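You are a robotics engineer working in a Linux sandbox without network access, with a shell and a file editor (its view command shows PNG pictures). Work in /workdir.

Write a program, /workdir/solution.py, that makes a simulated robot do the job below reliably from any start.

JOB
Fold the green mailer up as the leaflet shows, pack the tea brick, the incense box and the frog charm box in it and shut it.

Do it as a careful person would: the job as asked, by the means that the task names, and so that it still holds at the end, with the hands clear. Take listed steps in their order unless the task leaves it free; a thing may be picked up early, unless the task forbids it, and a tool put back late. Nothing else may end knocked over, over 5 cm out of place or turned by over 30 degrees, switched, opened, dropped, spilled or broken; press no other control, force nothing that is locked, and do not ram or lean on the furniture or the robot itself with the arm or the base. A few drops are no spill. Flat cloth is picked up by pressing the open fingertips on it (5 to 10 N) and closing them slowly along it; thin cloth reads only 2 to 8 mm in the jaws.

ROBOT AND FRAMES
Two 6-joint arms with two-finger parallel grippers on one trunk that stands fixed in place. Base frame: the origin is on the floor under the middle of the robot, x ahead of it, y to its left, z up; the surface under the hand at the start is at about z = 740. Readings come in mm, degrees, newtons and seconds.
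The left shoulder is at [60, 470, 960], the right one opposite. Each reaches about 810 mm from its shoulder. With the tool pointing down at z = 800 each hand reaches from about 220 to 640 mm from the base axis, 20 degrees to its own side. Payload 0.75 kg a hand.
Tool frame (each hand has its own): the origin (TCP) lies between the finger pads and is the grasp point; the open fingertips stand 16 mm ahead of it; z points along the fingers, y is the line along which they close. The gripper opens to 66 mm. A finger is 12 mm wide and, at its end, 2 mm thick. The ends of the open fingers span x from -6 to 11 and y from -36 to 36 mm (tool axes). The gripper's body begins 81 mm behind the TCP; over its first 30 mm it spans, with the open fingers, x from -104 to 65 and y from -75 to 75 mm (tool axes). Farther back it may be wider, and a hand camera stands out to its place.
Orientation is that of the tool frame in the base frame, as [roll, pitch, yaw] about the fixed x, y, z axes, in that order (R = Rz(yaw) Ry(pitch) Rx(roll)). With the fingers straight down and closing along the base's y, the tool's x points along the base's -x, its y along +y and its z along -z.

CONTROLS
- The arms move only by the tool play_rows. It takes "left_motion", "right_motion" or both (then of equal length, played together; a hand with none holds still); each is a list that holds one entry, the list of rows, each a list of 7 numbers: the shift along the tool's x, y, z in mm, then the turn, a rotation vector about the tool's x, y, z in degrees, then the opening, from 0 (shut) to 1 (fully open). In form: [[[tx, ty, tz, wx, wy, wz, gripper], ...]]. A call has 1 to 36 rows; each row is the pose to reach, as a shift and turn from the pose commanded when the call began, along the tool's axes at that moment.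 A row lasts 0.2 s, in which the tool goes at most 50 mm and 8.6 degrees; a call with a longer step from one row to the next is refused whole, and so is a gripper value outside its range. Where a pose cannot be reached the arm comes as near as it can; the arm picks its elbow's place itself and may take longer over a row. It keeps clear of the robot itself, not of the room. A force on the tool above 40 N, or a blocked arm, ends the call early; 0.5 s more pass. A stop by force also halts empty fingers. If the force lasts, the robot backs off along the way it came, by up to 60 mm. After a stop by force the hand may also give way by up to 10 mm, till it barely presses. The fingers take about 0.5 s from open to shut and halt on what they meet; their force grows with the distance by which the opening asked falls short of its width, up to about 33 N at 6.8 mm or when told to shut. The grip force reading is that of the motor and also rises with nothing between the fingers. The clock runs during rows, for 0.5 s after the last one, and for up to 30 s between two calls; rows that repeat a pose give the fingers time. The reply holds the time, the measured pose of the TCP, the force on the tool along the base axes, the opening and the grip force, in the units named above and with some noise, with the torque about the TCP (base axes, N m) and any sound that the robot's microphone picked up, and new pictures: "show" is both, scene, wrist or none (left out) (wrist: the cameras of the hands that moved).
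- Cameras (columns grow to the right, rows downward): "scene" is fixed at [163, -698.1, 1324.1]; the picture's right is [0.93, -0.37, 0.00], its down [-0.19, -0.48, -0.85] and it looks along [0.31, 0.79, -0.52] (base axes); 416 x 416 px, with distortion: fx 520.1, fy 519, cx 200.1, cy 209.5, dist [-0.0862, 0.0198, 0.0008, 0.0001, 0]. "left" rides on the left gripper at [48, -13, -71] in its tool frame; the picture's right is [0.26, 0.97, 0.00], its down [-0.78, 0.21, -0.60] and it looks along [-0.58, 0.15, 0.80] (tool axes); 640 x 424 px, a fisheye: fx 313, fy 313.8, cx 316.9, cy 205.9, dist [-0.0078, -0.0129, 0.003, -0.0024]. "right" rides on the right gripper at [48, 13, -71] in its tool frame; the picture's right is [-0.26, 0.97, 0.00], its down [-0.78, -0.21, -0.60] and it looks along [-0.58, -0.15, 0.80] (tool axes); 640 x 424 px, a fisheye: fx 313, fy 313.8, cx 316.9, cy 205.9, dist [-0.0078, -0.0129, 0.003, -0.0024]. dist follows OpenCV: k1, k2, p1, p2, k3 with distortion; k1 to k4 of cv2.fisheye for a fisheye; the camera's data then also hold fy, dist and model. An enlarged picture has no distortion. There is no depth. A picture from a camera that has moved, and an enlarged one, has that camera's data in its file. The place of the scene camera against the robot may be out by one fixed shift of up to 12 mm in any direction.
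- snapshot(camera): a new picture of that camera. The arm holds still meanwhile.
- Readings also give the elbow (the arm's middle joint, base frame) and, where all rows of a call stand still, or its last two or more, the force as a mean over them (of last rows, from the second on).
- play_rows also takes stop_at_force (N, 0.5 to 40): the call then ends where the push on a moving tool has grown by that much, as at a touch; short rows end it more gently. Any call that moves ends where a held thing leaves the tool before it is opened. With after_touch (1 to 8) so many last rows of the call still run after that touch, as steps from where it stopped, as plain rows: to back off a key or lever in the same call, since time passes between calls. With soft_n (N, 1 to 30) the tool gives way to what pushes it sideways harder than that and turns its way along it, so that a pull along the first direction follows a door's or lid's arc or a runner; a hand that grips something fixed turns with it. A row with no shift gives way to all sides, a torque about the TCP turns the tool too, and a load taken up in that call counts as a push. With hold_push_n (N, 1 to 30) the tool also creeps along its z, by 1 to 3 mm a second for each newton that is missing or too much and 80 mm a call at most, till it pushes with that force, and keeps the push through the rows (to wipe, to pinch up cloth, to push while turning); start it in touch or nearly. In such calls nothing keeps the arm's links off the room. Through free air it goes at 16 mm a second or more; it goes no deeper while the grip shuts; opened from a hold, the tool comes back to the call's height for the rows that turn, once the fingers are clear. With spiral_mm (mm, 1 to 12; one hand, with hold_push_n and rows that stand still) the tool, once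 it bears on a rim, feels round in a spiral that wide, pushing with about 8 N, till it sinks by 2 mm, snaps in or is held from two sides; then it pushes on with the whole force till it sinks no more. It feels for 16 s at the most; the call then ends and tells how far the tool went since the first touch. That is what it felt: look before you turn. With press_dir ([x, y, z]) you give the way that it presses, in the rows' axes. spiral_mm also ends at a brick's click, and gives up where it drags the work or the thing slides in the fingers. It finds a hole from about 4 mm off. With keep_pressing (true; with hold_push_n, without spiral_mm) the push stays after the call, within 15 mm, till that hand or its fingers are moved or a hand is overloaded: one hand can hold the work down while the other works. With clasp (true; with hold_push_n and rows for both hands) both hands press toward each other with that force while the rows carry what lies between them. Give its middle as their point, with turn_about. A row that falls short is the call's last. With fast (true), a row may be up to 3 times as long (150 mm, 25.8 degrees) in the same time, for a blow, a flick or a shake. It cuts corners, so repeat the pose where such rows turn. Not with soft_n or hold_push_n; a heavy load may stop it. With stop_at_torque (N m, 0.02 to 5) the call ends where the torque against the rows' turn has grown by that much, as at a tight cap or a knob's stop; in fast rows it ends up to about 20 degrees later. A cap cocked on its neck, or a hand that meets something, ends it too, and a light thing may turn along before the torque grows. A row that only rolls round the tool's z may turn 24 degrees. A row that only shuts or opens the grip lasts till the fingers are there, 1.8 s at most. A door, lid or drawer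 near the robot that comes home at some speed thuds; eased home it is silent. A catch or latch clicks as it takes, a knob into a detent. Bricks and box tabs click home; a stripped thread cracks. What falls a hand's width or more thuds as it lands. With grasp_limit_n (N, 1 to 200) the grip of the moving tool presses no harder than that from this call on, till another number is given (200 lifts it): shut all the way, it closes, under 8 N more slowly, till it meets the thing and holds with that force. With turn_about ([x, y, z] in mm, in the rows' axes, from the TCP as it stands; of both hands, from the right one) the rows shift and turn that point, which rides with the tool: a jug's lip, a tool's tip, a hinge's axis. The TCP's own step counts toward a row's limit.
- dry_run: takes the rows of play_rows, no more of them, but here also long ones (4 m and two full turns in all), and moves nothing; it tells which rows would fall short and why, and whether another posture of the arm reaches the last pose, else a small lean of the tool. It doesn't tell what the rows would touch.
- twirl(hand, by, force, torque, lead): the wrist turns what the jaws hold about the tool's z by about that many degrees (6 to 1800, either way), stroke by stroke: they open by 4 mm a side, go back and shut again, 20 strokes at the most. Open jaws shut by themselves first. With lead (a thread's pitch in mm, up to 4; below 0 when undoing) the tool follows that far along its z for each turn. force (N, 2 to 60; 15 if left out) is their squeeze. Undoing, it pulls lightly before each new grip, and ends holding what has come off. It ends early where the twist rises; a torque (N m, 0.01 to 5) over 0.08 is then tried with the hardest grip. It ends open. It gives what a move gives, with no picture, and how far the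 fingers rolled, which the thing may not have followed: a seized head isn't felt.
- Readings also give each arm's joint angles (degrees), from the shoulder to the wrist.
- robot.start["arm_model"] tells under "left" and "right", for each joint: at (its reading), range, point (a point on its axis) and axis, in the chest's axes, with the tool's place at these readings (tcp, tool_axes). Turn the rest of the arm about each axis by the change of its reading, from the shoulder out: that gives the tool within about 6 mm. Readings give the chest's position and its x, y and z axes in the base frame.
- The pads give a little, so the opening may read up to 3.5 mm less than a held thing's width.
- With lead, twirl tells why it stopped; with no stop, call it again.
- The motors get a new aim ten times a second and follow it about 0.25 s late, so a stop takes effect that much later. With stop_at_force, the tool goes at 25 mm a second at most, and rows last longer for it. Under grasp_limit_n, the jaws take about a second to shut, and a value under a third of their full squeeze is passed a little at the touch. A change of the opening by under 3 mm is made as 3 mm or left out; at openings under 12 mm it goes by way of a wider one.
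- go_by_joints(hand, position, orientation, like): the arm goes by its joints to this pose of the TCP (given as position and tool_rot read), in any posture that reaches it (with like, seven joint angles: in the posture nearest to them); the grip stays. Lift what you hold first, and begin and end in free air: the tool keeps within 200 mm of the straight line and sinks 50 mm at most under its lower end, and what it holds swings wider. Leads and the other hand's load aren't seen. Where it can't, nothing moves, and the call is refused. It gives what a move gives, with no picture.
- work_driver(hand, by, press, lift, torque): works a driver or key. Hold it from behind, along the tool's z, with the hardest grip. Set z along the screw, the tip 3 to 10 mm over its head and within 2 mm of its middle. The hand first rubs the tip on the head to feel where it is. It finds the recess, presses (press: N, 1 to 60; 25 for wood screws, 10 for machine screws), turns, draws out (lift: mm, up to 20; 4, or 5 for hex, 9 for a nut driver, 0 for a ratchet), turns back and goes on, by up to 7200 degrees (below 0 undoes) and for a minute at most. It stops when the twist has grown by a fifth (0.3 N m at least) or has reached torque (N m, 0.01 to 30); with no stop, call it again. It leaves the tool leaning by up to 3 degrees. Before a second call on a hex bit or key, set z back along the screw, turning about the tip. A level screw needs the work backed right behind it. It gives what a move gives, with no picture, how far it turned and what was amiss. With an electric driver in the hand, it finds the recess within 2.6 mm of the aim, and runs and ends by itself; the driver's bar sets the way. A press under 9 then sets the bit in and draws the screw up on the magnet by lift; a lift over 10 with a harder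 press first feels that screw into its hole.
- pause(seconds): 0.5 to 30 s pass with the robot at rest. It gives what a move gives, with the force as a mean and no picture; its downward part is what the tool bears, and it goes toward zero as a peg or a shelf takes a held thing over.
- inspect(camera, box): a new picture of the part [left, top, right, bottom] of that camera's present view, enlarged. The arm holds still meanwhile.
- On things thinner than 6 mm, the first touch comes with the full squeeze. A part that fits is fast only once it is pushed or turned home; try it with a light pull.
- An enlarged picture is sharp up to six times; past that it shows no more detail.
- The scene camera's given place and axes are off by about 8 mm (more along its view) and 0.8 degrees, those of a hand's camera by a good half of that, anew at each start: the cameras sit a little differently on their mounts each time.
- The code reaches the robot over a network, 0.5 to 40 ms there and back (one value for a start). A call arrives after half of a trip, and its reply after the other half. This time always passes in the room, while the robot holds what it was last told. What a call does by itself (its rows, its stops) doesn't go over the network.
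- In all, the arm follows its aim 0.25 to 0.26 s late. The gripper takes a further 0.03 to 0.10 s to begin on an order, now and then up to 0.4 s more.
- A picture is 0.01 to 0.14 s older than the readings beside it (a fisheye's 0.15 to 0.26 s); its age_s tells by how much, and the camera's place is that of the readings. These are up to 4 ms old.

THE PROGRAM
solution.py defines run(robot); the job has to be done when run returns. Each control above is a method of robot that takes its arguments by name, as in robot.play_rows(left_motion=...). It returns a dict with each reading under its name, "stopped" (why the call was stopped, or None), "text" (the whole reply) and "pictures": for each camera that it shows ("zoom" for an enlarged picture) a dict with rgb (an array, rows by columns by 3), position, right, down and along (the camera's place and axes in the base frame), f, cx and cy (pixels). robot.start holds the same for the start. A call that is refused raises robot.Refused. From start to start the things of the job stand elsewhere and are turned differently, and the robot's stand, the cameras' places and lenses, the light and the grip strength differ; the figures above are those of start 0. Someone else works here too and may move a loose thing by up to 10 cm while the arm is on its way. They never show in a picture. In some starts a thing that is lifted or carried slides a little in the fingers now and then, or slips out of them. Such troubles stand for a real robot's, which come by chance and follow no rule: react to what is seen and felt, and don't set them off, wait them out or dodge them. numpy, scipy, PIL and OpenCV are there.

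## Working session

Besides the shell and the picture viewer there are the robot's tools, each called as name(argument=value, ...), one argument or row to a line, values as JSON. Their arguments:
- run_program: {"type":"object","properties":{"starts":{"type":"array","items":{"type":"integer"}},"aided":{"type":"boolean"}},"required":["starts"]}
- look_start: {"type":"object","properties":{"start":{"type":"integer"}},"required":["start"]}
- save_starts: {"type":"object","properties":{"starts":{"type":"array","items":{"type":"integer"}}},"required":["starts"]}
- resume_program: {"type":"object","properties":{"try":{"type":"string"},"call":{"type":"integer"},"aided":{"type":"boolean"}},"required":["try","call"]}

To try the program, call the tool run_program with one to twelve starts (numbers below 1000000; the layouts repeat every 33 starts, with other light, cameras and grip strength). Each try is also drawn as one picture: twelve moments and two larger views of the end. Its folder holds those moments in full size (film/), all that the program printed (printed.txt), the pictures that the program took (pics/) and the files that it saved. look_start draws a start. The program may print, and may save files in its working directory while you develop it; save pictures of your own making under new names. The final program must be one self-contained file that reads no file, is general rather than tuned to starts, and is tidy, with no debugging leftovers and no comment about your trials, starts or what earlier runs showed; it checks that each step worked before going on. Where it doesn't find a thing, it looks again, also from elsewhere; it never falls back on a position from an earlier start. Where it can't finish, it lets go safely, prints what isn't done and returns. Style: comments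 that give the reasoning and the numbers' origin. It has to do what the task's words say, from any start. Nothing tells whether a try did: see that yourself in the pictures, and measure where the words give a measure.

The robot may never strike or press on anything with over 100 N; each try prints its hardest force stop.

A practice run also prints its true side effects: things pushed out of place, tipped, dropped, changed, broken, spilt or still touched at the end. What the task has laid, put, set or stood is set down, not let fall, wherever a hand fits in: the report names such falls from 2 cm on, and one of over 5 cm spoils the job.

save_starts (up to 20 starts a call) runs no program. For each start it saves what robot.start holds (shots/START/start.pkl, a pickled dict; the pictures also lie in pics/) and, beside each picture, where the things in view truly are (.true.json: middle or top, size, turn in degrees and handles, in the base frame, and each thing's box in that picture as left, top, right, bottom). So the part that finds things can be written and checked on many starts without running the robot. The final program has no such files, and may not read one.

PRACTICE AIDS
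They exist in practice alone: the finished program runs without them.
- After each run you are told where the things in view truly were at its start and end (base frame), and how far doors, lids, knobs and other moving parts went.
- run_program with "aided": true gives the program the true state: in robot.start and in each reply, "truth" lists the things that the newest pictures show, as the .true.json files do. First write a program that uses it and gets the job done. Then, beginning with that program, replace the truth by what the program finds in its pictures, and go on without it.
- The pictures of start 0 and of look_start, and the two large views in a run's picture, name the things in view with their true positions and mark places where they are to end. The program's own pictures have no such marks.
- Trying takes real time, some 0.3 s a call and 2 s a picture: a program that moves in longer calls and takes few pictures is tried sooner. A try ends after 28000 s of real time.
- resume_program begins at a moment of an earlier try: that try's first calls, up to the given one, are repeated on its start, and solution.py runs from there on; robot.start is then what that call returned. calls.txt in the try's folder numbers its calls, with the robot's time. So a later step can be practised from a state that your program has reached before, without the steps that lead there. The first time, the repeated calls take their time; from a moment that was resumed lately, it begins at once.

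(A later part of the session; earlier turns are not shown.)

```bash
cd /workdir/src; cat e_move.py f_job.py; cat z_dev.py
```

```text
# ---------------------------------------------------------------------------------------------------------------
# Moving the hands

class Pose:
    """A hand's pose in the mailer's frame: the point midway between the fingertips, the tool's axes, the opening
    (0 to 1) and the force that the hand is to exert."""

    def __init__(self, at, axes, grip=0., push=NONE):
        self.at, self.axes, self.grip, self.push = np.array(at, float), axes, grip, np.array(push, float)

    def moved(self, step=NONE, **changes):
        return Pose(**{**vars(self), 'at': self.at + step, **changes})

    def turned(self, point, vector):
        spin = turn(vector)
        return Pose(point + spin @ (self.at - point), spin @ self.axes, self.grip, self.push)


def finger_at(point, axes, toward, grip=1., push=NONE):
    """The pose that puts the end of one finger's pad at `point`: the finger that the other lies `toward` from."""
    return Pose(point + axes[:, 1] * np.sign(axes[:, 1] @ toward) * 33 * grip, axes, grip, push)


def through(pose_for, *keys):
    """Poses for numbers that go from key to key, by 6 at the most at a time."""
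    keys = np.array(keys, float)
    between = [a + k * (b - a) for a, b in zip(keys, keys[1:]) for k in steps(0, 1, 6 / max(*np.abs(b - a), 6))]
    return [pose_for(*numbers) for numbers in (keys[0], *between)]


class Hands:
    """Moves the two hands. Poses are written for the left hand and side; face(-1) mirrors them for the right."""

    PARK = vec(5, -25, 125, 0, 75, 0)  # joints: folded up high over the arm's own side
    PACE = vec(2.2, 2.2, 1.6, .9, 1, .8) / 6  # rows per degree of each joint: about 25 mm a row at the hand

    def __init__(self, robot):
        self.robot = robot
        self.arms = {1: Arm(robot.start, 'left'), -1: Arm(robot.start, 'right')}
        self.mailer, self.things, self.locked = None, {}, set()  # locked: the sides whose tabs have clicked
        self.earlier = []  # the other shapes and places that the mailer may have kept since the last look
        self.creases = list(CREASES)  # those that can still move
        self.packed = []
        self.station = None  # where the mailer is to lie for the step at hand
        self.stirred = True  # whether a hand has moved since the last look
        self.items = [Item(*item) for item in ITEMS]
        self.face(1)

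    def face(self, side):
        self.side, self.mirror = side, np.diag([1., side, 1.])
        self.own, self.other = self.arms[side], self.arms[-side]

    def call(self, control, **arguments):
        reply = getattr(self.robot, control)(**arguments)
        for arm in self.arms.values():
            arm.read(reply)
        if re.search('heard:.*click', reply['text']):
            self.locked.add(self.side)
        self.stirred |= control != 'snapshot'
        return reply

    def photo(self, arm):
        picture = developed(self.call('snapshot', camera=arm.name)['pictures'][arm.name])
        return arm, arm.q.copy(), picture

    @property
    def frame(self):
        return rz(self.mailer.yaw) @ self.mirror

    def to_base(self, pose):
        axes = self.frame @ pose.axes @ self.mirror
        return self.mailer.origin + self.frame @ pose.at - axes @ TIP, axes

    def pose_of(self, arm, q):
        tcp, axes = arm.pose(q)
        return Pose(self.frame.T @ (tcp + axes @ TIP - self.mailer.origin), self.frame.T @ axes @ self.mirror,
                    arm.grip, self.frame.T @ arm.push)

    def where(self, arm):
        return self.pose_of(arm, arm.q)

    def aim(self, arm):
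        return self.pose_of(arm, arm.goal)

    def by_joints(self, arm, q):
        tcp, axes = arm.chain(q)[:2]
        try:
            self.call('go_by_joints', hand=arm.name, position=tcp.tolist(), like=np.insert(q, 2, 0).tolist(),
                      orientation=Rotation.from_matrix(axes).as_euler('xyz', degrees=True).tolist())
        except self.robot.Refused as refusal:
            raise Trouble(f'a move was refused: {refusal}')
        arm.sent = q

    def anchor(self, arm, q=None):
        """Rows count from the pose last commanded, which is unknown at first and after a stop. A move by joints
        makes it known: to the command q, or else to where the arm stands."""
        if q is None:
            arm.goal, arm.push = arm.q.copy(), NONE
        try:
            self.by_joints(arm, arm.command(arm.q, 0) if q is None else q)
        except Trouble:
            arm.sent = arm.command(arm.q, 0)

    def track(self, arm, poses, speed=15, spin=5, q=None):
        """Rows (joints, opening, force) along straight lines through the poses, from the arm's goal or from q."""
        last, q = (self.aim(arm), arm.goal) if q is None else (poses[0], q)
        rows = []
        for pose in poses:
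            change = turn_of(last.axes.T @ pose.axes)
            for k in steps(0, 1, 1 / max(1, norm(pose.at - last.at) / speed, norm(change) / spin)):
                between = Pose(last.at + k * (pose.at - last.at), last.axes @ turn(k * change))
                nearby = [p for p in arm.postures(*self.to_base(between)) if np.abs(p - q).max() < 45]
                if not nearby:
                    raise Trouble(f'the {arm.name} hand cannot reach {between.at.round()}')
                q = nearby[0]
                rows.append((q, last.grip + k * (pose.grip - last.grip),
                             self.frame @ (last.push + k * (pose.push - last.push))))
            last = pose
        return rows

    def play(self, tracks, slips=True, **options):
        """Plays rows for one or both arms ({arm: rows}), after checking that the hands miss each other."""
        count = max(map(len, tracks.values())) + 3  # the last rows let the arms settle
        tracks = {arm: rows + rows[-1:] * (count - len(rows)) for arm, rows in tracks.items()}
        for k in range(count - 3):
            states = [tracks[arm][k] if arm in tracks else (arm.goal, arm.grip) for arm in self.arms.values()]
            left, right = [(*arm.pose(state[0]), state[1]) for arm, state in zip(self.arms.values(), states)]
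            if hand_distance(*left, hand_points(*right)) < 3:
                raise Trouble('the hands would meet')
        commands = {}
        for arm, rows in tracks.items():
            commands[arm], since, heading, still = [(arm.sent, arm.grip)], arm.goal.copy(), np.zeros(6), 0
            for q, grip, arm.push in rows:
                # Friction opposes the way that each joint goes. At rest it fades, and a lead kept up against it
                # would turn into some 10 N on whatever the hand touches.
                still = still + 1 if np.allclose(q, arm.goal, atol=1e-3) else 0
                went = np.abs(q - since) > .05
                heading[went], since[went], arm.goal = np.sign(q - since)[went], q[went], q
                heading *= still < 2
                commands[arm].append((arm.command(q, heading), grip))
        # A row may go 50 mm and 8.6 degrees; longer ones are split, for both arms alike.
        rows = {arm: [] for arm in tracks}
        for k in range(count):
            ends = [(*arm.chain(c[k][0])[:2], *arm.chain(c[k + 1][0])[:2]) for arm, c in commands.items()]
            parts = max(1, *(max(norm(b - a) / 45, norm(turn_of(m.T @ n)) / 8) for a, m, b, n in ends))
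            for arm, c in commands.items():
                rows[arm] += [(c[k][0] + s * (c[k + 1][0] - c[k][0]), c[k + 1][1]) for s in steps(0, 1, 1 / parts)]
        first, count = 0, len(rows[arm])
        while first < count:
            motions = {}
            for arm in rows:
                start, axes = arm.chain(arm.sent)[:2]
                motion = []
                for arm.sent, arm.grip in rows[arm][first:first + 36]:
                    tcp, tool = arm.chain(arm.sent)[:2]
                    motion.append(np.r_[axes.T @ (tcp - start), turn_of(axes.T @ tool), np.clip(arm.grip, 0, 1)].tolist())
                motions[arm.name + '_motion'] = [motion]
            try:
                reply = self.call('play_rows', **motions, **options)
            except self.robot.Refused as refusal:
                reply = {'stopped': str(refusal), 'text': ''}
            slipped = re.search(r'row (\d+).*held thing left', reply['text'])
            first += int(slipped[1]) if slipped else 36
            if slipped and slips:
                # Card that gives way between the fingers counts as a lost grasp, which slackens both arms.
                first = min(first, count - 1)
                for arm in sorted(self.arms.values(), key=lambda arm: arm in rows):
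                    self.anchor(arm, rows[arm][first - 1][0] if arm in rows else arm.sent)
            elif reply['stopped'] or 'short' in reply['text']:
                for arm in self.arms.values():
                    self.anchor(arm)
                    arm.grip = 0 if arm.load else arm.gap / 66
                raise Trouble(f'a move was cut short: {reply["stopped"] or "out of reach"}')

    def go(self, arm, *poses, speed=15, spin=5, **options):
        self.play({arm: self.track(arm, poses, speed, spin)}, **options)

    def go_both(self, own, other, speed=15, spin=5):
        self.play({arm: self.track(arm, poses, speed, spin) for arm, poses in ((self.own, own), (self.other, other))})

    def obstacles(self, arm, without=()):
        """Points on all that the arm has to miss: the mailer, the other things and the other arm."""
        other = self.arms[-arm.sign]
        elbow, wrist = other.chain(other.goal)[2][2:4]
        clouds = [points for name, points in self.things.items() if name not in without]
        clouds += [hand_points(*other.pose(other.goal), other.grip)]
        clouds += [np.linspace(elbow, wrist, 15) + 30 * way for way in (X, -X, UP, -UP)]
        return np.vstack(clouds + ([self.mailer.cloud()] if self.mailer else []))

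    def room(self, arm, q, grip, cloud):
        """The hand's distance from the nearest obstacle, from the table and from what surrounds the work."""
        tcp, axes = arm.pose(q)
        points = hand_points(tcp, axes, grip)
        return min(hand_distance(tcp, axes, grip, cloud), deck_distance(points) - 8, points[:, 2].min() - TABLE,
                   leaflet_distance(points) + 15, clutter_distance(points) + 15)

    def route(self, arm, goal, grips):
        """Joints, a row apart, that lead to the goal through free air. Two trees of ways are grown from the two ends
        toward random postures till they meet; then corners are cut. Only near a tight end may the way be tight."""
        cloud, ends, dice = self.obstacles(arm), (arm.goal, goal), np.random.default_rng(0)
        rooms = [self.room(arm, end, grip, cloud) for end, grip in zip(ends, grips)]

        def rows_apart(a, b):
            return np.abs((b - a) * self.PACE).max(-1)

        def leg(a, b):
            """The part of the straight way that is free, and whether that is all of it."""
            way = [a + k * (b - a) for k in steps(0, 1, 1 / max(rows_apart(a, b), 1))]
            for k, q in enumerate(way):
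                spans = [rows_apart(q, end) for end in ends]
                need = min(25, *(room - .3 * min(abs(room), 25) + 2.5 * max(span - 1, 0) for room, span in zip(rooms, spans)))
                grip = grips[np.argmin(spans)] if min(spans) < 3 else max(grips)
                if arm.margin(q) < 1 or q[2] - arm.kink < 15 or self.room(arm, q, grip, cloud) < need:
                    return way[:k], False
            return way, True

        def grow(tree, target):
            way = tree[np.argmin(rows_apart(np.array([way[-1] for way in tree]), target))]
            more, whole = leg(way[-1], target)
            tree += [way + more[:k + 1] for k in range(len(more))]
            return way + more, whole

        trees = [[[end]] for end in ends]
        for k in range(600):
            near = (ends[k % 2], self.PARK)[k % 6 > 3]
            first, _ = grow(trees[k % 2], near + dice.normal(size=6) * (k > 1) * dice.uniform(1, 12) / self.PACE)
            second, met = grow(trees[1 - k % 2], first[-1])
            if met:
                rest, way = (first + second[-2::-1])[::1 - 2 * (k % 2)], [arm.goal]
                while len(rest) > 1:
                    cuts = ((n, *leg(rest[0], rest[n])) for n in range(len(rest) - 1, 1, -2))
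                    n, more, _ = next((cut for cut in cuts if cut[2]), (1, rest[1:2], True))
                    way, rest = way + more, rest[n:]
                return way[1:]
        raise Trouble(f'no free way for the {arm.name} hand')

    def swing(self, arm, q, grip):
        """Goes to the joints q through free air."""
        if np.allclose(arm.goal, q) and arm.grip == grip:
            return
        way, jump = self.route(arm, q, (arm.grip, grip)), False
        grips = np.interp(range(len(way)), (min(2, len(way) / 2 - 2), max(len(way) - 4, len(way) / 2 - 1)), (arm.grip, grip))
        # Rows cannot take the wrist through its stretched posture, so those parts are done by joints.
        for stretched, part in itertools.groupby(zip(way, grips, [NONE] * len(way)), key=lambda row: abs(row[0][4]) < 15):
            part = list(part)
            if jump:
                self.by_joints(arm, part[0][0])
                arm.goal = part[0][0]
            if not stretched:
                self.play({arm: part})
            jump = stretched

    def rehearse(self, arm, poses):
        """The best posture for a stroke: degrees to spare along it, and its rows."""
        best = (0, None)
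        for q in arm.postures(*self.to_base(poses[0])):
            try:
                rows = self.track(arm, poses, 25, 10, q)
            except Trouble:
                continue
            best = max(best, (min(arm.ease(row[0]) for row in rows), rows), key=lambda option: option[0])
        return best

    def approach(self, arm, poses):
        """Goes to the first of the poses, in the posture that suits the whole stroke."""
        ease, rows = self.rehearse(arm, poses)
        if ease < 15:
            raise Trouble(f'the {arm.name} hand cannot make its stroke')
        self.swing(arm, rows[0][0], poses[0].grip)

    def park(self, arm):
        self.swing(arm, self.PARK, arm.grip)

    def sweep(self, arm, poses):
        """Points on all that the hand passes through in a stroke."""
        rows = self.rehearse(arm, poses)[1]
        if not rows:
            raise Trouble(f'the {arm.name} hand cannot make its stroke')
        points = np.vstack([hand_points(*arm.pose(q), grip) for q, grip, _ in rows])
        return points[np.unique(np.floor(points / 11), axis=0, return_index=True)[1]]

    def free_poses(self, arm, points, hand, card):
        """Poses of the shut hand on any of the points, the best first: easy, upright, and well clear of the clouds
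        of the other hand (the robot itself refuses to come within some 20 mm) and of the card."""
        options = []
        for yaw, lean, way in itertools.product(range(0, 360, 30), (0, 12, 24, 34, 42), range(0, 360, 30)):
            axes = upright(yaw, lean * cos(way), lean * sin(way))
            for rank, point in enumerate(points if lean or not way else []):
                pose = Pose((*point, CARD), axes)
                at = self.to_base(pose)
                ease = max(map(arm.ease, arm.postures(*at)), default=0)
                body = BODY_POINTS @ at[1].T + at[0]
                if min(ease, deck_distance(body), leaflet_distance(body) + 20, body[:, 2].min() - TABLE) < 22:
                    continue
                room = min(hand_distance(*at, 0, card), 16)
                room = min(room, hand_distance(*at, 0, hand) - 14) if room > 1 else 0
                if room > 1 and hand_distance(*at, 0, hand) > 19:
                    options.append((room + .2 * min(ease, 40) - .1 * lean - 2 * rank, pose))
        return [pose for _, pose in sorted(options, key=lambda option: -option[0])]

# ---------------------------------------------------------------------------------------------------------------
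# The job

class Job(Hands):
    # Joints from which a hand sees the blank. They differ as much as they can, so that the views tell the
    # errors of the arm's joints apart from those of the camera's mount.
    SURVEY = [(45, 5, 100, 0, 65, -20), (69, 39, 59, -36, 85, -112), (39, 54, 42, 9, 90, -144), (26, 30, 98, 51, 77, -43),
              (28, 1, 142, 70, 54, -42), (38, 21, 128, 149, 30, 75), (74, 45, 58, -13, 85, 76), (60, 5, 95, 0, 75, 40)]
    # From here a hand sees the whole mailer past its open fingers, and is out of the other's way.
    WATCH = (14, 5, 120, 66, 67, 18)
    # From the first of these it sees most of its own half of the table, and from the others all of that from nearer.
    SEARCH = [(42, -26, 120, -4, 51, 129), (39, 2, 114, 20, 34, 130), (27, 19, 92, 31, 56, 73), (30, 17, 74, 6, 101, 11),
              (42, 25, 75, -23, 78, -130), (36, 18, 104, -45, 59, -124), (21, 2, 122, -43, 37, -113)]

    def survey(self):
        """Looks at the flat blank from many postures, which places it and calibrates both arms against it."""
        for arm in self.arms.values():
            self.anchor(arm)
        self.park(self.arms[-1])
        for _ in range(3):
            views = []
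            for arm in self.arms.values():
                for q in self.SURVEY + [self.SEARCH[0], self.WATCH]:
                    self.swing(arm, vec(*q), 1)
                    views.append(self.photo(arm))
                self.park(arm)
            mailer, _ = search_blank([arm.camera(picture, q) for arm, q, picture in views])
            mailer, agreeing = fit_arms(views, mailer)
            if agreeing >= 6:
                self.mailer = mailer
                return self.learn_watch(views[len(self.SURVEY) + 1::len(views) // 2])
        raise Trouble('the flat mailer was not found')

    def learn_watch(self, views):
        """The calibration leaves up to 3 mm in any one posture. For the one used most, that is taken out too."""
        for arm, q, picture in views:
            picture = arm.camera(picture, q)
            change = fit_camera(picture, self.mailer, (10, 5, 3, 3))
            arm.watch_error = np.zeros(6) if change is None else change
            arm.other_green = Sight(shifted(picture, arm.watch_error), self.mailer).other_green()



import pickle, time, traceback
from PIL import Image
np.set_printoptions(precision=1, suppress=True, linewidth=200)
TRUE={'front wall':'front','back wall':'back','lid':'lid','tuck flap':'tuck'}
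for _w,_s in(('left',1),('right',-1)):
    for _a,_b in(('front ear','front ear'),('back ear','back ear'),('lid wing','wing'),('outer wall','side'),('wall top','top'),('inner wall','inner')): TRUE[f'{_w} {_a}']=(_b,_s)
ZOOM=()
def short(k): return k if isinstance(k,str) else ''.join(w[0] for w in k[0].split()).upper()+'-+'[k[1]>0]
def fm(v,k=0): return ' '.join(f'%.{k}f'%x for x in v)
class Dev(Job):
    def __init__(s,robot):
        super().__init__(robot); s.log=[]; s.T={}; s.n=0; s.k=0; s.off=np.zeros(3); s.t=0
        if 'STATE' in globals():
            st=min(map(pickle.loads,STATE),key=lambda st:sum(norm(a.q-st['arms'][k]['q'])+norm(a.shoulder-st['arms'][k]['shoulder'])+100*abs(st['rest'].get('t',0)-robot.start['time']) for k,a in s.arms.items()))
            for k,a in s.arms.items(): a.__dict__.update(st['arms'][k])
            s.__dict__.update(st['rest']); s.mailer=Mailer(*st['mailer']); s.face(s.side); s.stirred=True
            for i,v in zip(s.items,st.get('items',[])): i.at,i.yaw=v
            s.packed=[i for i in s.items if i.name in st.get('packed',[])]
        s.note(robot.start,'start')
    def say(s,*w):
        with open('trace.txt','a') as f: print(s.n,*[round(x,1) if isinstance(x,float) else x for x in w],file=f)
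    def mark(s,name):
        m=s.mailer
        st={'arms':{k:a.__dict__ for k,a in s.arms.items()},'mailer':(m.x,m.y,m.yaw,m.folds),'rest':{k:v for k,v in s.__dict__.items() if k not in('robot','arms','own','other','mailer','log','items','earlier','packed')},'packed':[i.name for i in s.packed],'items':[(i.at,i.yaw) for i in s.items]}
        pickle.dump(st,open(f'state_{name}.pkl','wb')); open('marks.txt','a').write(f'{name} {s.n}\n'); s.say('== mark',name,'t',s.t)
    def note(s,r,control):
        for t in r.get('truth') or []: s.T[t['name'].replace('green mailer ','')]=dict(t,n=s.n)
        m=s.mailer; s.t=r.get('time',s.t)
        s.log.append(dict(r,control=control,n=s.n,side=s.side,off=s.off,mailer=m and (m.x,m.y,m.yaw,dict(m.folds)),items=[(i.at,i.yaw) for i in s.items],arm={k:dict(q=a.q,goal=a.goal,gap=a.gap,errors=a.errors,grip=a.grip,sent=a.sent,push=a.push) for k,a in s.arms.items()}))
    def call(s,control,**kw):
        try: r=super().call(control,**kw)
        except s.robot.Refused as e: s.n+=1; s.say('! refused',control,str(e)[:200]); raise
        s.n+=1; s.note(r,control)
        odd=[l for l in r['text'].split('\n') if not l.startswith(('left_','right_','chest','time')) and 'joints allow' not in l and 'stops so far' not in l and l.strip()]
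        if odd and control=='play_rows': s.say('!',str(odd)[:250])
        return r
    def true_place(s):
        t=s.T['green mailer']; A=[(0,0)]; B=[t['centre'][:2]]
        for n,xy in(('front wall',(-50.5,0)),('back wall',(50.5,0)),('left outer wall',(0,88.3)),('right outer wall',(0,-88.3))):
            if n in s.T and s.T[n]['n']==t['n']: A.append(xy); B.append(s.T[n]['pivot'][:2])
        A=np.array(A,float);B=np.array(B,float)
        return least_squares(lambda x:np.r_[(A@rz(x[2])[:2,:2].T+x[:2]-B).ravel(),wrap(x[2]-t['yaw']-90)],[*B[0],wrap(t['yaw']+90)]).x
    def true_folds(s,age=99999): return {k:s.T[n]['now'] for n,k in TRUE.items() if n in s.T and s.T[n]['n']>=s.n-age}
    def tie(s):
        if not s.T: return
        p=s.true_place(); m=s.mailer; d=m.yaw-p[2]; s.off=np.r_[vec(m.x,m.y)-rz(d)[:2,:2]@p[:2],d]; s.say('tie',p,s.off)
    def truth(s):
        p=s.true_place(); xy=rz(s.off[2])[:2,:2]@p[:2]+s.off[:2]; return Mailer(*xy,p[2]+s.off[2],{**s.mailer.folds,**s.true_folds(2)})
    def report_look(s,guesses,misfit,n,extra):
        m=s.mailer; s.log[-1]['look']=dict(watch={k:(a.watch_error,a.other_green) for k,a in s.arms.items()},n=n,extra=extra,guesses=[(g.x,g.y,g.yaw,g.folds) for g in guesses],est=(m.x,m.y,m.yaw,m.folds),creases=list(s.creases),misfit=misfit)
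        g=guesses[0]; new=[f'{short(k)}={m.folds[k]:.0f}' for k in CREASES if any(abs(x.folds[k]-m.folds[k])>4 for x in guesses)]
        if not s.T: return s.say('look',n,extra,'mis',misfit,'m',fm((m.x,m.y,m.yaw),1),*new)
        t=s.truth(); s.log[-1]['look']['true']=(t.x,t.y,t.yaw,t.folds); d=vec(m.x-t.x,m.y-t.y,m.yaw-t.yaw)
        bad=[f'{short(k)}={t.folds[k]:.0f}{m.folds[k]-t.folds[k]:+.0f}' for k in s.creases if abs(m.folds[k]-t.folds[k])>(18 if k[0] in('top','inner') or t.folds[k]<0 else 7)]
        s.say('LOOK' if bad or misfit>80 or np.abs(d).max()>3.5 else 'look',n,extra,'mis',misfit,'d',fm(d,1),*new,*(['WRONG']+bad if bad else []))
    def report_item(s,item,worth,at,yaw,least):
        t=s.T.get(item.name); w=['item',item.name[:3],'w %.2f'%worth,'ok' if worth>least else 'no',fm(at[:2]),'%.0f'%yaw]
        if t: w+=['d',fm(at[:2]-rz(s.off[2])[:2,:2]@t['centre'][:2]-s.off[:2],1),'%.0f'%wrap(yaw-t['yaw']-s.off[2])]
        if worth>least or least<.5 or item.at is not None and norm(at-item.at)<130: s.say(*w)
    def peek(s,tag=''):
        if not s.T: return
        if tag in ZOOM: s.zoom(s.own,None)
        t=s.T['green mailer']; F=s.frame.T; a=s.own; o=s.other; p=s.true_place()
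        s.say('  ',tag,'at',fm(s.where(a).at),'miss',fm(s.where(a).at-s.aim(a).at,1),'F',fm(F@a.force),'gap',a.gap,'| oF',fm(F@o.force),'| m',fm((*p,t['tilt']),1),s.changes())
    def zoom(s,a,point,half=60):
        tcp,R=a.pose(a.q); p=s.mailer.origin+s.frame@(s.where(a).at if point is None else point)
        cam=dict(position=tcp+R@vec(48,-13*a.sign,-71),right=R@vec(.26*a.sign,.97,0),down=R@vec(-.78,.21*a.sign,-.6),along=R@vec(-.58,.15*a.sign,.8),f=313,cx=317,cy=206,model='fisheye',dist=[0,0,0,0])
        u,v=np.clip(project(cam,p)[0],(half,half),(640-half,424-half)); s.call('inspect',camera=a.name,box=[int(u-half),int(v-half),int(u+half),int(v+half)])
    def peek_arm(s,a,tag):
        if not s.T: return
        p=s.true_place()
        its=[f"{i.name[:3]} {fm(rz(-p[2])@(vec(*t['centre'])-vec(*p[:2],TABLE)))} {wrap(2*(t['yaw']-p[2]))/2:.0f}/{t['tilt']}" for i in s.items for t in[s.T[i.name]] if t['n']==s.n]
        s.say('  ',tag,'at',fm(s.where(a).at),'miss',fm(s.where(a).at-s.aim(a).at,1),'F',fm(s.frame.T@a.force),'gap',a.gap,'| m',fm(p,1),*its)
    def changes(s):
        seen=s.__dict__.setdefault('seen',{}); new={k:v for k,v in s.true_folds().items() if abs(v-seen.get(k,0))>1.5}; seen.update(new)
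        return ' '.join(f'{short(k)}={v:.0f}' for k,v in new.items())
    def report(s,*w): s.say('    ',*w)
    def report_stage(s,what,stage,tried):
        m=s.mailer; s.say('#',what,s.side,'stage',stage,tried,'m',fm((m.x,m.y,m.yaw)),s.changes())
    def report_trouble(s,e): s.say('TROUBLE',repr(e)[:200],[f'{f.name}:{f.lineno}' for f in traceback.extract_tb(e.__traceback__)][1:7])
    def save(s):
        pickle.dump(s.log,open('log.pkl','wb'))
def run(robot):
    b=Dev(robot)
    try: trial(b); print('END',b.n,b.t)
    except Exception as e:
        b.report_trouble(e); print('FAIL',b.n,repr(e)[:200]); b.save(); b.recover()
    finally: b.save()
```

```bash
cd /workdir/src; cat i_pack.py k_look.py dry.py; cat t1.py t8.py tb.py; cat ../dev/ed.py
```

```text
    # -- The three small boxes

    LEAN = 13  # of the hand in the mailer: its camera then misses the lid, and its fingers the front wall, by 5 mm
    LEANS = (LEAN, 0, 26)  # on the open table

    def holding(self, at, yaw, lean=LEAN, grip=0.):
        """The hand on an item whose underside's middle is `at`. It holds it 4 mm behind the middle, 5 mm up."""
        return Pose(at + rz(yaw) @ vec(4, 0, 5), rz(yaw) @ upright(180, -lean), grip)

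    def local(self, at):
        return self.frame.T @ (at - self.mailer.origin)

    def carries(self, item, to, yaws, leans):
        """The best way to take the item to a place of the base frame, at one of the yaws: room, arm, and poses from
        above the item to above the place. It is carried low, so that it cannot fall far."""
        at, to, (yaw, *yaws) = self.local(item.at), self.local(to), np.r_[item.yaw, yaws] - self.mailer.yaw
        cloud, best, low = self.standing([item.name]), (0, None, None), 24 * UP
        for arm, lean, first in itertools.product(self.arms.values(), leans, (yaw, yaw + 180)):
            grasp = self.holding(at, first, lean, (item.size[1] + 20) / 66)
            enter = [grasp.moved(80 * UP), grasp, grasp]
            room = min(self.clearance(arm, enter, cloud), 30) - abs(lean - self.LEAN) / 6
            room += np.clip(clutter_distance(hand_points(*self.to_base(grasp), 1)) / 20, -4, 0)
            if room <= max(best[0], 13):
                continue
            for last, order in itertools.product(yaws, (1, 3, 1 / 3)):
                short = wrap(last - first)
                for spin in (short, short - 360 * np.sign(short)):
                    way = [self.holding(at + k * (to - at) + low, first + k ** order * spin, lean, item.size[1] / 66)
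                           for k in np.linspace(0, 1, 13 + int(abs(spin) / 8))]
                    if room - abs(spin) / 90 > best[0]:
                        away = way[-1].moved(-65 * way[-1].axes[:, 2])
                        score = min(room, self.clearance(arm, [*enter, *way, away], cloud)) - abs(spin) / 90
                        best = max(best, (score, arm, enter + way), key=lambda option: option[0])
        return best

    def drags(self, item, arm):
        """Strokes in which a fingertip on the item's top draws it toward the open table, the best first."""
        cloud = np.vstack([self.mailer.cloud(), *(points for name, points in self.things.items() if name != item.name)])
        around = KDTree(cloud[cloud[:, 2] < TABLE + 25, :2])
        options = []
        for step in (length * rz(way)[:, 0] for way in range(0, 360, 15) for length in (35, 65)):
            room = min(around.query((item.cloud() + k * step)[:, :2])[0].min() for k in (.3, .65, 1))
            if room > 4:  # or it would shove the mailer or another item along
                options.append((5 * min(room, 14) - norm(item.at + step - (450, 300 * arm.sign, TABLE)), step))
        moves = [self.frame.T @ step for _, step in sorted(options, key=lambda option: -option[0])[:8]]
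        top, back = self.local(item.at) + item.size[2] * UP, self.frame.T @ (arm.shoulder - item.at)
        for step, lean, aside, look in itertools.product(moves, (15, 25, 35), (0, 45, -45, 90, -90), range(0, 360, 45)):
            pose = Pose(top, rz(atan2(back[1], back[0]) + aside) @ upright(look, lean))
            stroke = [pose.moved(way) for way in (50 * UP, 10 * UP, NONE, step, step + 50 * UP)]
            if self.is_free(arm, stroke, 7, [item.name]) and deck_distance(self.sweep(arm, stroke)) > 12:
                yield stroke, step

    def bring_in_reach(self, item):
        """An item that cannot be gripped where it lies is dragged away; if the folded box is too near even for that,
        the box is towed away from it."""
        arm = self.arms[1 if self.local(item.at)[1] > 0 else -1]
        self.stand_back(self.arms[-arm.sign])
        stroke, step = next(self.drags(item, arm), (None, None))
        if stroke:
            self.report('drag', item.name, step, stroke[0].axes[:, 2])
            self.approach(arm, stroke)
            self.go(arm, stroke[1])
            self.go(arm, stroke[2], stroke[2].moved(push=-7 * UP), speed=2)
            self.go(arm, stroke[3].moved(push=-7 * UP + step / 35), speed=6)
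            self.peek_arm(arm, 'dragged')
            self.lift_off(arm, 50 * UP)
            item.at = item.at + self.frame @ step
            self.things[item.name] = item.cloud()
        else:
            away = (*SQUARE_PLACE[:2] - np.sign(item.at[:2] - SQUARE_PLACE[:2]) * (30, 60), 0)
            if len(self.locked) < 2 or self.astray(*away) < 3:
                raise Trouble(f'the {item.name} lies out of reach')
            self.tow(*away)
            self.face(1)
        self.locate()
        self.find_items()

    def is_still_there(self, item, arm, within):
        """Whether the hand over the item sees it within so many mm, and 1.5 times as many degrees, of where it was."""
        at, yaw = item.at, item.yaw
        if not self.look_at(item, arm):
            self.find_items()
            return False
        return norm(item.at - at) < within and abs(wrap(2 * (item.yaw - yaw))) / 2 < 1.5 * within

    def pick(self, item, to, yaws, leans):
        """Takes the item up and carries it to just above a place. Returns the arm that holds it, or None if no arm can
        do that from where it lies."""
        for _ in range(6):
            room, arm, poses = self.carries(item, to, yaws, leans)
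            self.report('carry', item.name, arm and arm.name, room, to)
            if room < 13:
                return None
            self.stand_back(self.arms[-arm.sign])
            self.approach(arm, poses)
            grasp = poses[1]
            if self.is_still_there(item, arm, 2):
                self.go(arm, grasp.moved(20 * UP))
                if self.is_still_there(item, arm, 7):
                    break
        else:
            raise Trouble(f'the {item.name} does not stay where it was seen')
        self.go(arm, grasp, speed=5)
        self.go(arm, *[grasp.moved(grip=0)] * 6, grasp_limit_n=8)
        self.peek_arm(arm, 'gripped')
        if abs(arm.gap - item.size[1]) > 6:
            raise Trouble(f'the {item.name} is not in the jaws')
        arm.load = item
        del self.things[item.name]
        self.go(arm, *(pose.moved(grip=0) for pose in poses[3:]), slips=False)
        self.peek_arm(arm, 'carried')
        return arm

    def release(self, arm, spare):
        """Opens the jaws by so many mm and goes up."""
        item, pose = arm.load, self.aim(arm).moved(grip=min((arm.gap + spare) / 66, 1))
        arm.load, heading = None, atan2(*(self.frame @ pose.axes[:, 1])[1::-1]) - 90
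        item.at, item.yaw = self.mailer.origin + self.frame @ (pose.at * (1, 1, 0)) - 4 * rz(heading)[:, 0], heading
        self.go(arm, pose, pose, grasp_limit_n=200)
        self.go(arm, *(pose.moved(-height * pose.axes[:, 2]) for height in (20, 85)), speed=8)
        self.things[item.name] = item.cloud()

    def move(self, item, to, yaw):
        """Sets the item down elsewhere on the table. Returns whether it could be gripped for that."""
        arm = self.pick(item, to, (yaw, yaw + 180), self.LEANS)
        if arm:
            self.go(arm, self.aim(arm).moved(-24 * UP), speed=4, slips=False)
            self.release(arm, 18)
            self.is_still_there(item, arm, 0)
        return bool(arm)

    def needed_room(self, slant):
        """Points of the table that the blank will pass over, on which the fingers will work, or which the raised lid
        will put out of reach."""
        now, slant = vec(self.mailer.x, self.mailer.y, self.mailer.yaw), vec(*slant)
        square, shares = vec(*SQUARE_PLACE), np.linspace(0, 1, 9)
        clouds = [Mailer(*now + k * (slant - now)).cloud() for k in shares]
        clouds += [Mailer(*slant + k * (square - slant), {'back': 90}).cloud() for k in shares]
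        clouds.append(block_points(vec(-145, -50, 0), vec(305, 50, 1)) @ rz(slant[2]).T + (*slant[:2], TABLE))
        clouds.append(block_points(vec(-60, -370, 0), vec(40, 370, 1)) + (*square[:2], TABLE))
        clouds.append(block_points(vec(0, -130, 0), vec(300, 130, 1)) + (*square[:2], TABLE))
        cloud = np.vstack(clouds)
        return KDTree(cloud[cloud[:, 2] < TABLE + 25, :2])

    def is_in_the_way(self, item, needed):
        return needed.query(item.cloud()[:, :2])[0].min() < 9

    def free_places(self, item, needed):
        """Places (point, yaw) on the item's side of the work where it is out of the way, the best first."""
        others = KDTree(np.vstack([points for name, points in self.things.items() if name != item.name])[:, :2])
        moved, options = copy.copy(item), []
        for x, y, moved.yaw in itertools.product(range(290, 571, 10), range(-320, 341, 10), range(0, 180, 45)):
            # Behind the left end of the work stands a tall cover, which the hand has to miss.
            if y * item.at[1] > 0 and abs(y) > 150 and (x < 420 or -320 < y < 260):
                moved.at = vec(x, y, TABLE)
                points = moved.cloud()[:, :2]
                room = min(needed.query(points)[0].min(), others.query(points)[0].min() - 10,
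                           points[:, 0].min() - TABLE_EDGE + 8, 610 - points[:, 0].max(), 28)
                if room > 13:
                    options.append((room - norm(moved.at - item.at) / 40, moved.at, moved.yaw))
        return [option[1:] for option in sorted(options, key=lambda option: -option[0])]

    def set_aside(self, item, needed):
        self.hands_off()
        self.face(1)
        if not any(self.move(item, at, yaw) for at, yaw in self.free_places(item, needed)[:60:6]):
            self.bring_in_reach(item)

    def put_in(self, item, y, height):
        """Sets the item down in the mailer, its long side along x, 8 mm clear of the back wall and of the tuck flap."""
        self.hands_off()
        self.face(1)
        for _ in range(8):
            side = np.sign(item.at[1])
            beside = vec(SQUARE_PLACE[0] - 15, 270 * side, TABLE)
            arm = self.astray(*SQUARE_PLACE) < 4 and self.pick(item, beside, [0], [self.LEAN])
            if arm:
                break
            if self.move(item, beside, 0):  # to be gripped anew, the way that the mailer takes it
                self.keep_in_place(2.2)
            else:
                self.bring_in_reach(item)
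        else:
            raise Trouble(f'the {item.name} cannot be gripped')
        self.locate()
        self.go(arm, *(self.holding(vec(*at), 0) for at in ((-15, 170 * side, 40), (-15, 150 * side, 84), (-6, y, 84))), slips=False)
        self.peek_arm(arm, 'over')
        place = self.holding(vec(4, y, CARD + height), 0)
        self.go(arm, place.moved(22 * UP - X), speed=10, slips=False)
        self.go(arm, place, speed=4)
        self.peek_arm(arm, 'down')
        self.release(arm, 5)
        if not self.look_inside(item, CARD + height):
            self.find_items()
        self.peek_arm(arm, 'left')
    # -- Looking

    def picture(self, arm):
        _, q, picture = self.photo(arm)
        return arm.camera(picture, q)

    def watch(self, arm):
        picture = shifted(self.picture(arm), arm.watch_error)
        picture['votes'][arm.other_green & (picture['votes'] > 0)] = 0
        return picture

    def locate(self, *pictures):
        """The free hands step back and look where the mailer is and how it is folded. If they can make no sense of
        what they see, a hand that holds it lets go and looks too."""
        free = [arm for arm in self.arms.values() if not (arm.push.any() or arm.load)]
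        for arm in free:
            self.stand_back(arm)
        if not self.stirred:
            return
        guesses, views = [self.mailer, *self.earlier], list(map(self.watch, free))
        self.mailer, misfit = track_mailer([*views, *pictures], guesses, self.creases)
        if len(views) == 2 and self.packed == self.items:
            likeness, angle = lid_by_print(views, self.mailer)
            if likeness > .6:
                self.mailer = self.mailer.changed({'lid': angle})
        self.earlier, self.stirred = [], False
        self.report_look(guesses, misfit, len(free), len(pictures))
        if misfit > 1000 and any(arm.push.any() for arm in self.arms.values()):
            self.earlier = guesses
            self.hands_off()
            self.locate()

    def sees(self, item, picture, around, reach, least=.64):
        """Whether the item shows in the picture, noting where. Other things on the table match by 0.55 at the most.
        Glare or distance may leave less than that, which is still enough near the place where the item was last."""
        worth, at, yaw = find_item(picture, item, around, reach)
        moved = np.inf if item.at is None else norm((at - item.at)[:2])
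        least = min(least, .35 if moved < 8 else .5 if moved < 110 else 1)
        self.report_item(item, worth, at, yaw, least)
        if worth > least:
            item.at, item.yaw = at, yaw
            self.things[item.name] = item.cloud()
        return worth > least

    def find_items(self):
        """Each hand looks over its half of the table, from one place after another while an item is missing."""
        missing = [item for item in self.items if item not in self.packed]
        for q, arm in itertools.product(self.SEARCH, self.arms.values()):
            if missing:
                self.stand_back(self.arms[-arm.sign])
                self.swing(arm, vec(*q), 1)
                picture = self.picture(arm)
                missing = [item for item in missing if not self.sees(item, picture, (450, 200 * arm.sign, TABLE), 270)]
        self.hands_off()
        for item in missing:
            if not (self.locked and self.look_inside(item, CARD)):
                raise Trouble(f'the {item.name} is not to be seen')

    def look_at(self, item, arm):
        """A hand that is over the item looks at it, and around it as far as someone may have moved it."""
        return self.sees(item, self.picture(arm), item.at, 120)

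    def look_inside(self, item, height):
        """A hand looks down into the mailer. Glare may hide part of an item, but nothing else there is like it."""
        arm = self.arms[1]
        self.hands_off()
        self.face(1)
        self.approach(arm, [Pose((-20, 0, 125), upright(180, -self.LEAN), 1)])
        found = self.sees(item, self.picture(arm), self.mailer.origin + height * UP, 80, .45)
        self.stand_back(arm)
        return found

# [L=layout] dry.py trial.py : runs a trial without the robot, printing margins per move
import pickle,glob,sys,time,os
open('/workdir/tmp/all%d.py'%os.getpid(),'w').write(src:=''.join(open(f).read() for f in sorted(glob.glob('/workdir/src/[a-s]_*.py'))+['/workdir/src/z_dev.py']+sys.argv[1:2]))
os.rename('/workdir/tmp/all%d.py'%os.getpid(),'/workdir/tmp/all.py')
exec(compile(src,'/workdir/tmp/all.py','exec'))
LAY=pickle.load(open('/workdir/tmp/lay.pkl','rb')); V=int(os.environ.get('V',1))
class Fake:
    start=pickle.load(open('/workdir/shots/14/start.pkl','rb'))
    class Refused(Exception): pass
class Dry(Dev):
    def __init__(s,L):
        super().__init__(Fake); s.T={}; s.lay=LAY[L]; t=s.lay['green mailer']; s.mailer=Mailer(*t['centre'][:2],wrap(t['yaw']+90)); s.acc={}; s.rows=0
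        if M: s.mailer=Mailer(*M)
        s.low={}
        for a in s.arms.values(): a.goal=a.q=a.sent=s.PARK.copy()
    def call(s,c,**k):
        for a in s.arms.values():
            a.q=a.goal.copy(); a.force=-a.push; a.gap=a.grip*66 or (s.want if k.get('grasp_limit_n')==8 or a.load else 55 if k.get('grasp_limit_n',9)<=3 else 2)
        s.locked|={s.side} if s.own.push[2]<-20 and s.aim(s.own).at[2]>65 and s.fold(('side',1))>85 else set(); s.t+=.5+.2*max([len(v[0]) for n,v in k.items() if n.endswith('motion')]+[0]); s.n+=1
        return {'stopped':None,'text':''}
    def photo(s,a): pass
    def by_joints(s,a,q): a.goal=a.q=a.sent=q.copy()
    def play(s,tr,**o):
        for a,rows in tr.items():
            ot=s.arms[-a.sign]; O=hand_points(*ot.pose(ot.goal),ot.grip)
            for q,g,_ in rows:
                p,R=a.pose(q); P=hand_points(p,R,g)
                v=[a.ease(q),deck_distance(P),hand_distance(p,R,g,O) if len(tr)==1 else 60,P[-len(BODY_POINTS):,2].min()-TABLE,leaflet_distance(P),np.abs(P[P[:,2]<TABLE+45,1]).max(initial=0)*-1]
                s.acc[a.name]=np.minimum(s.acc.get(a.name,[999]*6),v)
        super().play(tr,**o)
    def say(s,*w):
        if V or w[0] in('TROUBLE',) or str(w[1:2])=="('aside',)": print(*[round(x,1) if isinstance(x,float) else x for x in w])
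    def report_stage(s,what,stage,tried):
        s.what=what[:3]+what.split()[-1][:4] if what else ''
        if s.acc: s.say('      ease/deck/hand/table/leaf/low y',*[f"{h} {v.round().astype(int)}" for h,v in s.acc.items()]); s.acc={}
        s.say('#',what,s.side,stage,tried,'t',s.t)
    def peek(s,tag=''):
        if V>1: s.report_stage(tag,'','')
    def rehearse(s,a,p):
        r=super().rehearse(a,p)
        if sys._getframe(1).f_code.co_name=='approach': s.low[s.what]=min(s.low.get(s.what,99),round(r[0]))
        return r
    def picture(s,a): pass
    def watch(s,a): pass
    def report_look(s,*a): pass
    def mark(s,n): pass
    def sees(s,i,*a):
        if i.at is None: s.true_item(i)
        s.want=i.size[1]; s.things[i.name]=i.cloud(); return True
    def bring_in_reach(s,i): a=i.at; super().bring_in_reach(i); print('drag',i.name,fm(i.at[:2]-a[:2]))
    def true_item(s,i):
        t=s.lay[i.name]; i.at,i.yaw=vec(*t['centre'][:2],TABLE),t['yaw']; s.things[i.name]=i.cloud()
    def tie(s): pass
    def survey(s): pass
track_mailer=lambda p,g,c:(g[0],0)
Ms=eval('['+os.environ.get('M','None')+']'); Ms=Ms if Ms[0] is None or hasattr(Ms[0],'__len__') else [Ms]
for L,M in itertools.product(eval(os.environ.get('L','22')+','),Ms):
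    t=time.time(); b=Dry(L); b.what=''
    try: trial(b); r='ok'
    except Trouble as e: b.report_trouble(e); r='FAIL'
    print('layout',L,M or '',r,'cpu %.0f'%(time.time()-t),'sim %.0f'%b.t,'calls',b.n,*([f'{k}={v}' for k,v in b.low.items() if v<24] if M else []),flush=True)
def trial(b):
    b.survey(); b.tie(); b.find_items()
    b.mark('cal')
    for step in(b.make_room,b.raise_walls,b.fold_ears,b.make_sides,b.pack,b.close_lid):
        step(); b.mark(step.__name__)
def trial(b):
    if not b.T and 'STATE' not in globals():
        b.mailer=Mailer(b.mailer.x,b.mailer.y,b.mailer.yaw,{'front':86,'back':76,'lid':0,'tuck':15,('back ear',1):92})
    b.station=None
    for side in (1,-1):
        b.face(side)
        if side<0: b.achieve('folding the ears in', (lambda _: b.fold_ear('back', 170), b.bent_by(78, ('back ear', 1))))
        b.achieve('folding the ears in', (lambda _: b.fold_ear('front', 170), b.bent_by(78, ('front ear', 1))))
def trial(b):
    if b.locked: b.pack()
    else: b.make_room()
# ed.py : rep(file, old, new) with a check that old occurs once
def rep(f,old,new):
    p='/workdir/src/'+f; s=open(p).read(); assert s.count(old)==1,(f,s.count(old),old[:60]); open(p,'w').write(s.replace(old,new))
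def cut(f,start,end,new):
    p='/workdir/src/'+f; s=open(p).read(); assert s.count(start)==1,(f,s.count(start),start[:60]); a=s.index(start); b=s.index(end,a) if end else len(s); open(p,'w').write(s[:a]+new+s[b:])
```

```bash
cd /workdir; tail -40 runs/122_start99/trace.txt | cut -c1-260; cat runs/122_start99/marks.txt
```

```text
212      slide [   0. -175.    4.] [ 0.2  0.  -1. ]
216    slid at 37 -21 4 miss -1.2 0.8 0.3 F -4 4 10 gap 0.0 | oF 6 -5 12 | m 391.0 5.8 29.9 0.0 back=81 BE+=-16
222 look 2 0 mis 0 d -0.0 0.1 0.3 back=81
222 # sliding the mailer into place 1 stage 0 [1] m 390 1 29 
222      slide [  0. 175.   4.] [ 0.  0. -1.]
223      slide [   0. -175.    4.] [ 0.  0. -1.]
227    slid at 88 150 4 miss -2.0 1.1 -0.0 F -6 7 9 gap 0.0 | oF 7 -3 13 | m 398.3 2.7 2.2 0.0 
232 look 2 0 mis 36 d 0.2 0.4 0.8 back=77 BE-=-10
232 # sliding the mailer into place 1 stage 1 [2] m 397 -2 2 back=78
232 == mark square t 675.8
232 # raising the front wall 1 stage 0 [0] m 397 -2 2 
232      choose (90, -12) 27.4
232      pin [  10. -152.    3.] [-0.2  0.4 -0.9] 16.3
236      press [ 2.  0. 21.]
237 look 1 0 mis 48 d 0.5 0.7 0.7
240    there at 9 -61 43 miss -5.7 -6.0 9.3 F -5 2 5 gap 30.4 | oF -0 -2 25 | m 413.3 4.1 -2.2 0.0 front=141 FE+=-8 FE-=-8
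241    16 at 9 -60 40 miss -5.9 -5.3 5.5 F -3 -1 15 gap 28.8 | oF 3 -1 22 | m 413.3 4.1 -2.2 0.0 front=144 FE+=-14 FE-=-14
242    23 at 9 -60 37 miss -5.5 -4.9 3.2 F 1 -4 20 gap 28.5 | oF 1 0 22 | m 413.3 4.1 -2.2 0.0 front=146 FE+=-21 FE-=-21
243    29 at 9 -59 35 miss -5.5 -4.3 1.4 F 3 -8 22 gap 28.2 | oF 2 -0 22 | m 413.3 4.1 -2.2 0.0 front=148 FE+=-27 FE-=-27
246 LOOK 1 0 mis 0 d 1.2 0.8 0.7 front=161 WRONG front=86+75
246 # raising the front wall 1 stage 1 [1] m 412 -1 -3 front=86 FE+=-10 FE-=-10
246 == mark raise_walls t 724.1
246 # folding the ears in 1 stage 0 [0] m 412 -1 -3 
246      choose (270, 0, (55, 55), (-15, 10, 35)) 18.3
246 TROUBLE Trouble('no place to hold the mailer') ['<lambda>:2044', 'fold_ear:1475', 'prepare:1265']
251 look 2 0 mis 0 d 0.9 0.8 0.2 BE+=-12
251 # folding the ears in 1 stage 0 [1] m 412 -1 -3 
251 # sliding the mailer into place 1 stage 0 [0] m 412 -1 -3 
251      slide [  0. 175.   4.] [ 0.  0. -1.]
252      slide [   0. -175.    4.] [ 0.  0. -1.]
256    slid at -23 175 4 miss 1.4 0.6 0.0 F 5 1 11 gap 0.0 | oF 6 -0 11 | m 401.0 4.3 0.0 0.0 
261 look 2 0 mis 0 d -1.5 1.4 0.6
261 # sliding the mailer into place 1 stage 1 [1] m 397 0 -0 
261      choose (270, 0, (55, 55), (-15, 10, 35)) 18.8
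261 TROUBLE Trouble('no place to hold the mailer') ['<lambda>:2044', 'fold_ear:1475', 'prepare:1265']
261 # folding the ears in 1 stage 0 [2] m 397 0 -0 
261      choose (270, 0, (55, 55), (-15, 10, 35)) 18.8
261 TROUBLE Trouble('no place to hold the mailer') ['<lambda>:2044', 'fold_ear:1475', 'prepare:1265']
261 # folding the ears in 1 stage 0 [3] m 397 0 -0 
261 TROUBLE Trouble('folding the ears in') ['trial:2277', 'fold_ears:2044', 'achieve:1967']
cal 54
make_room 113
front1 146
back 207
square 232
raise_walls 246
```

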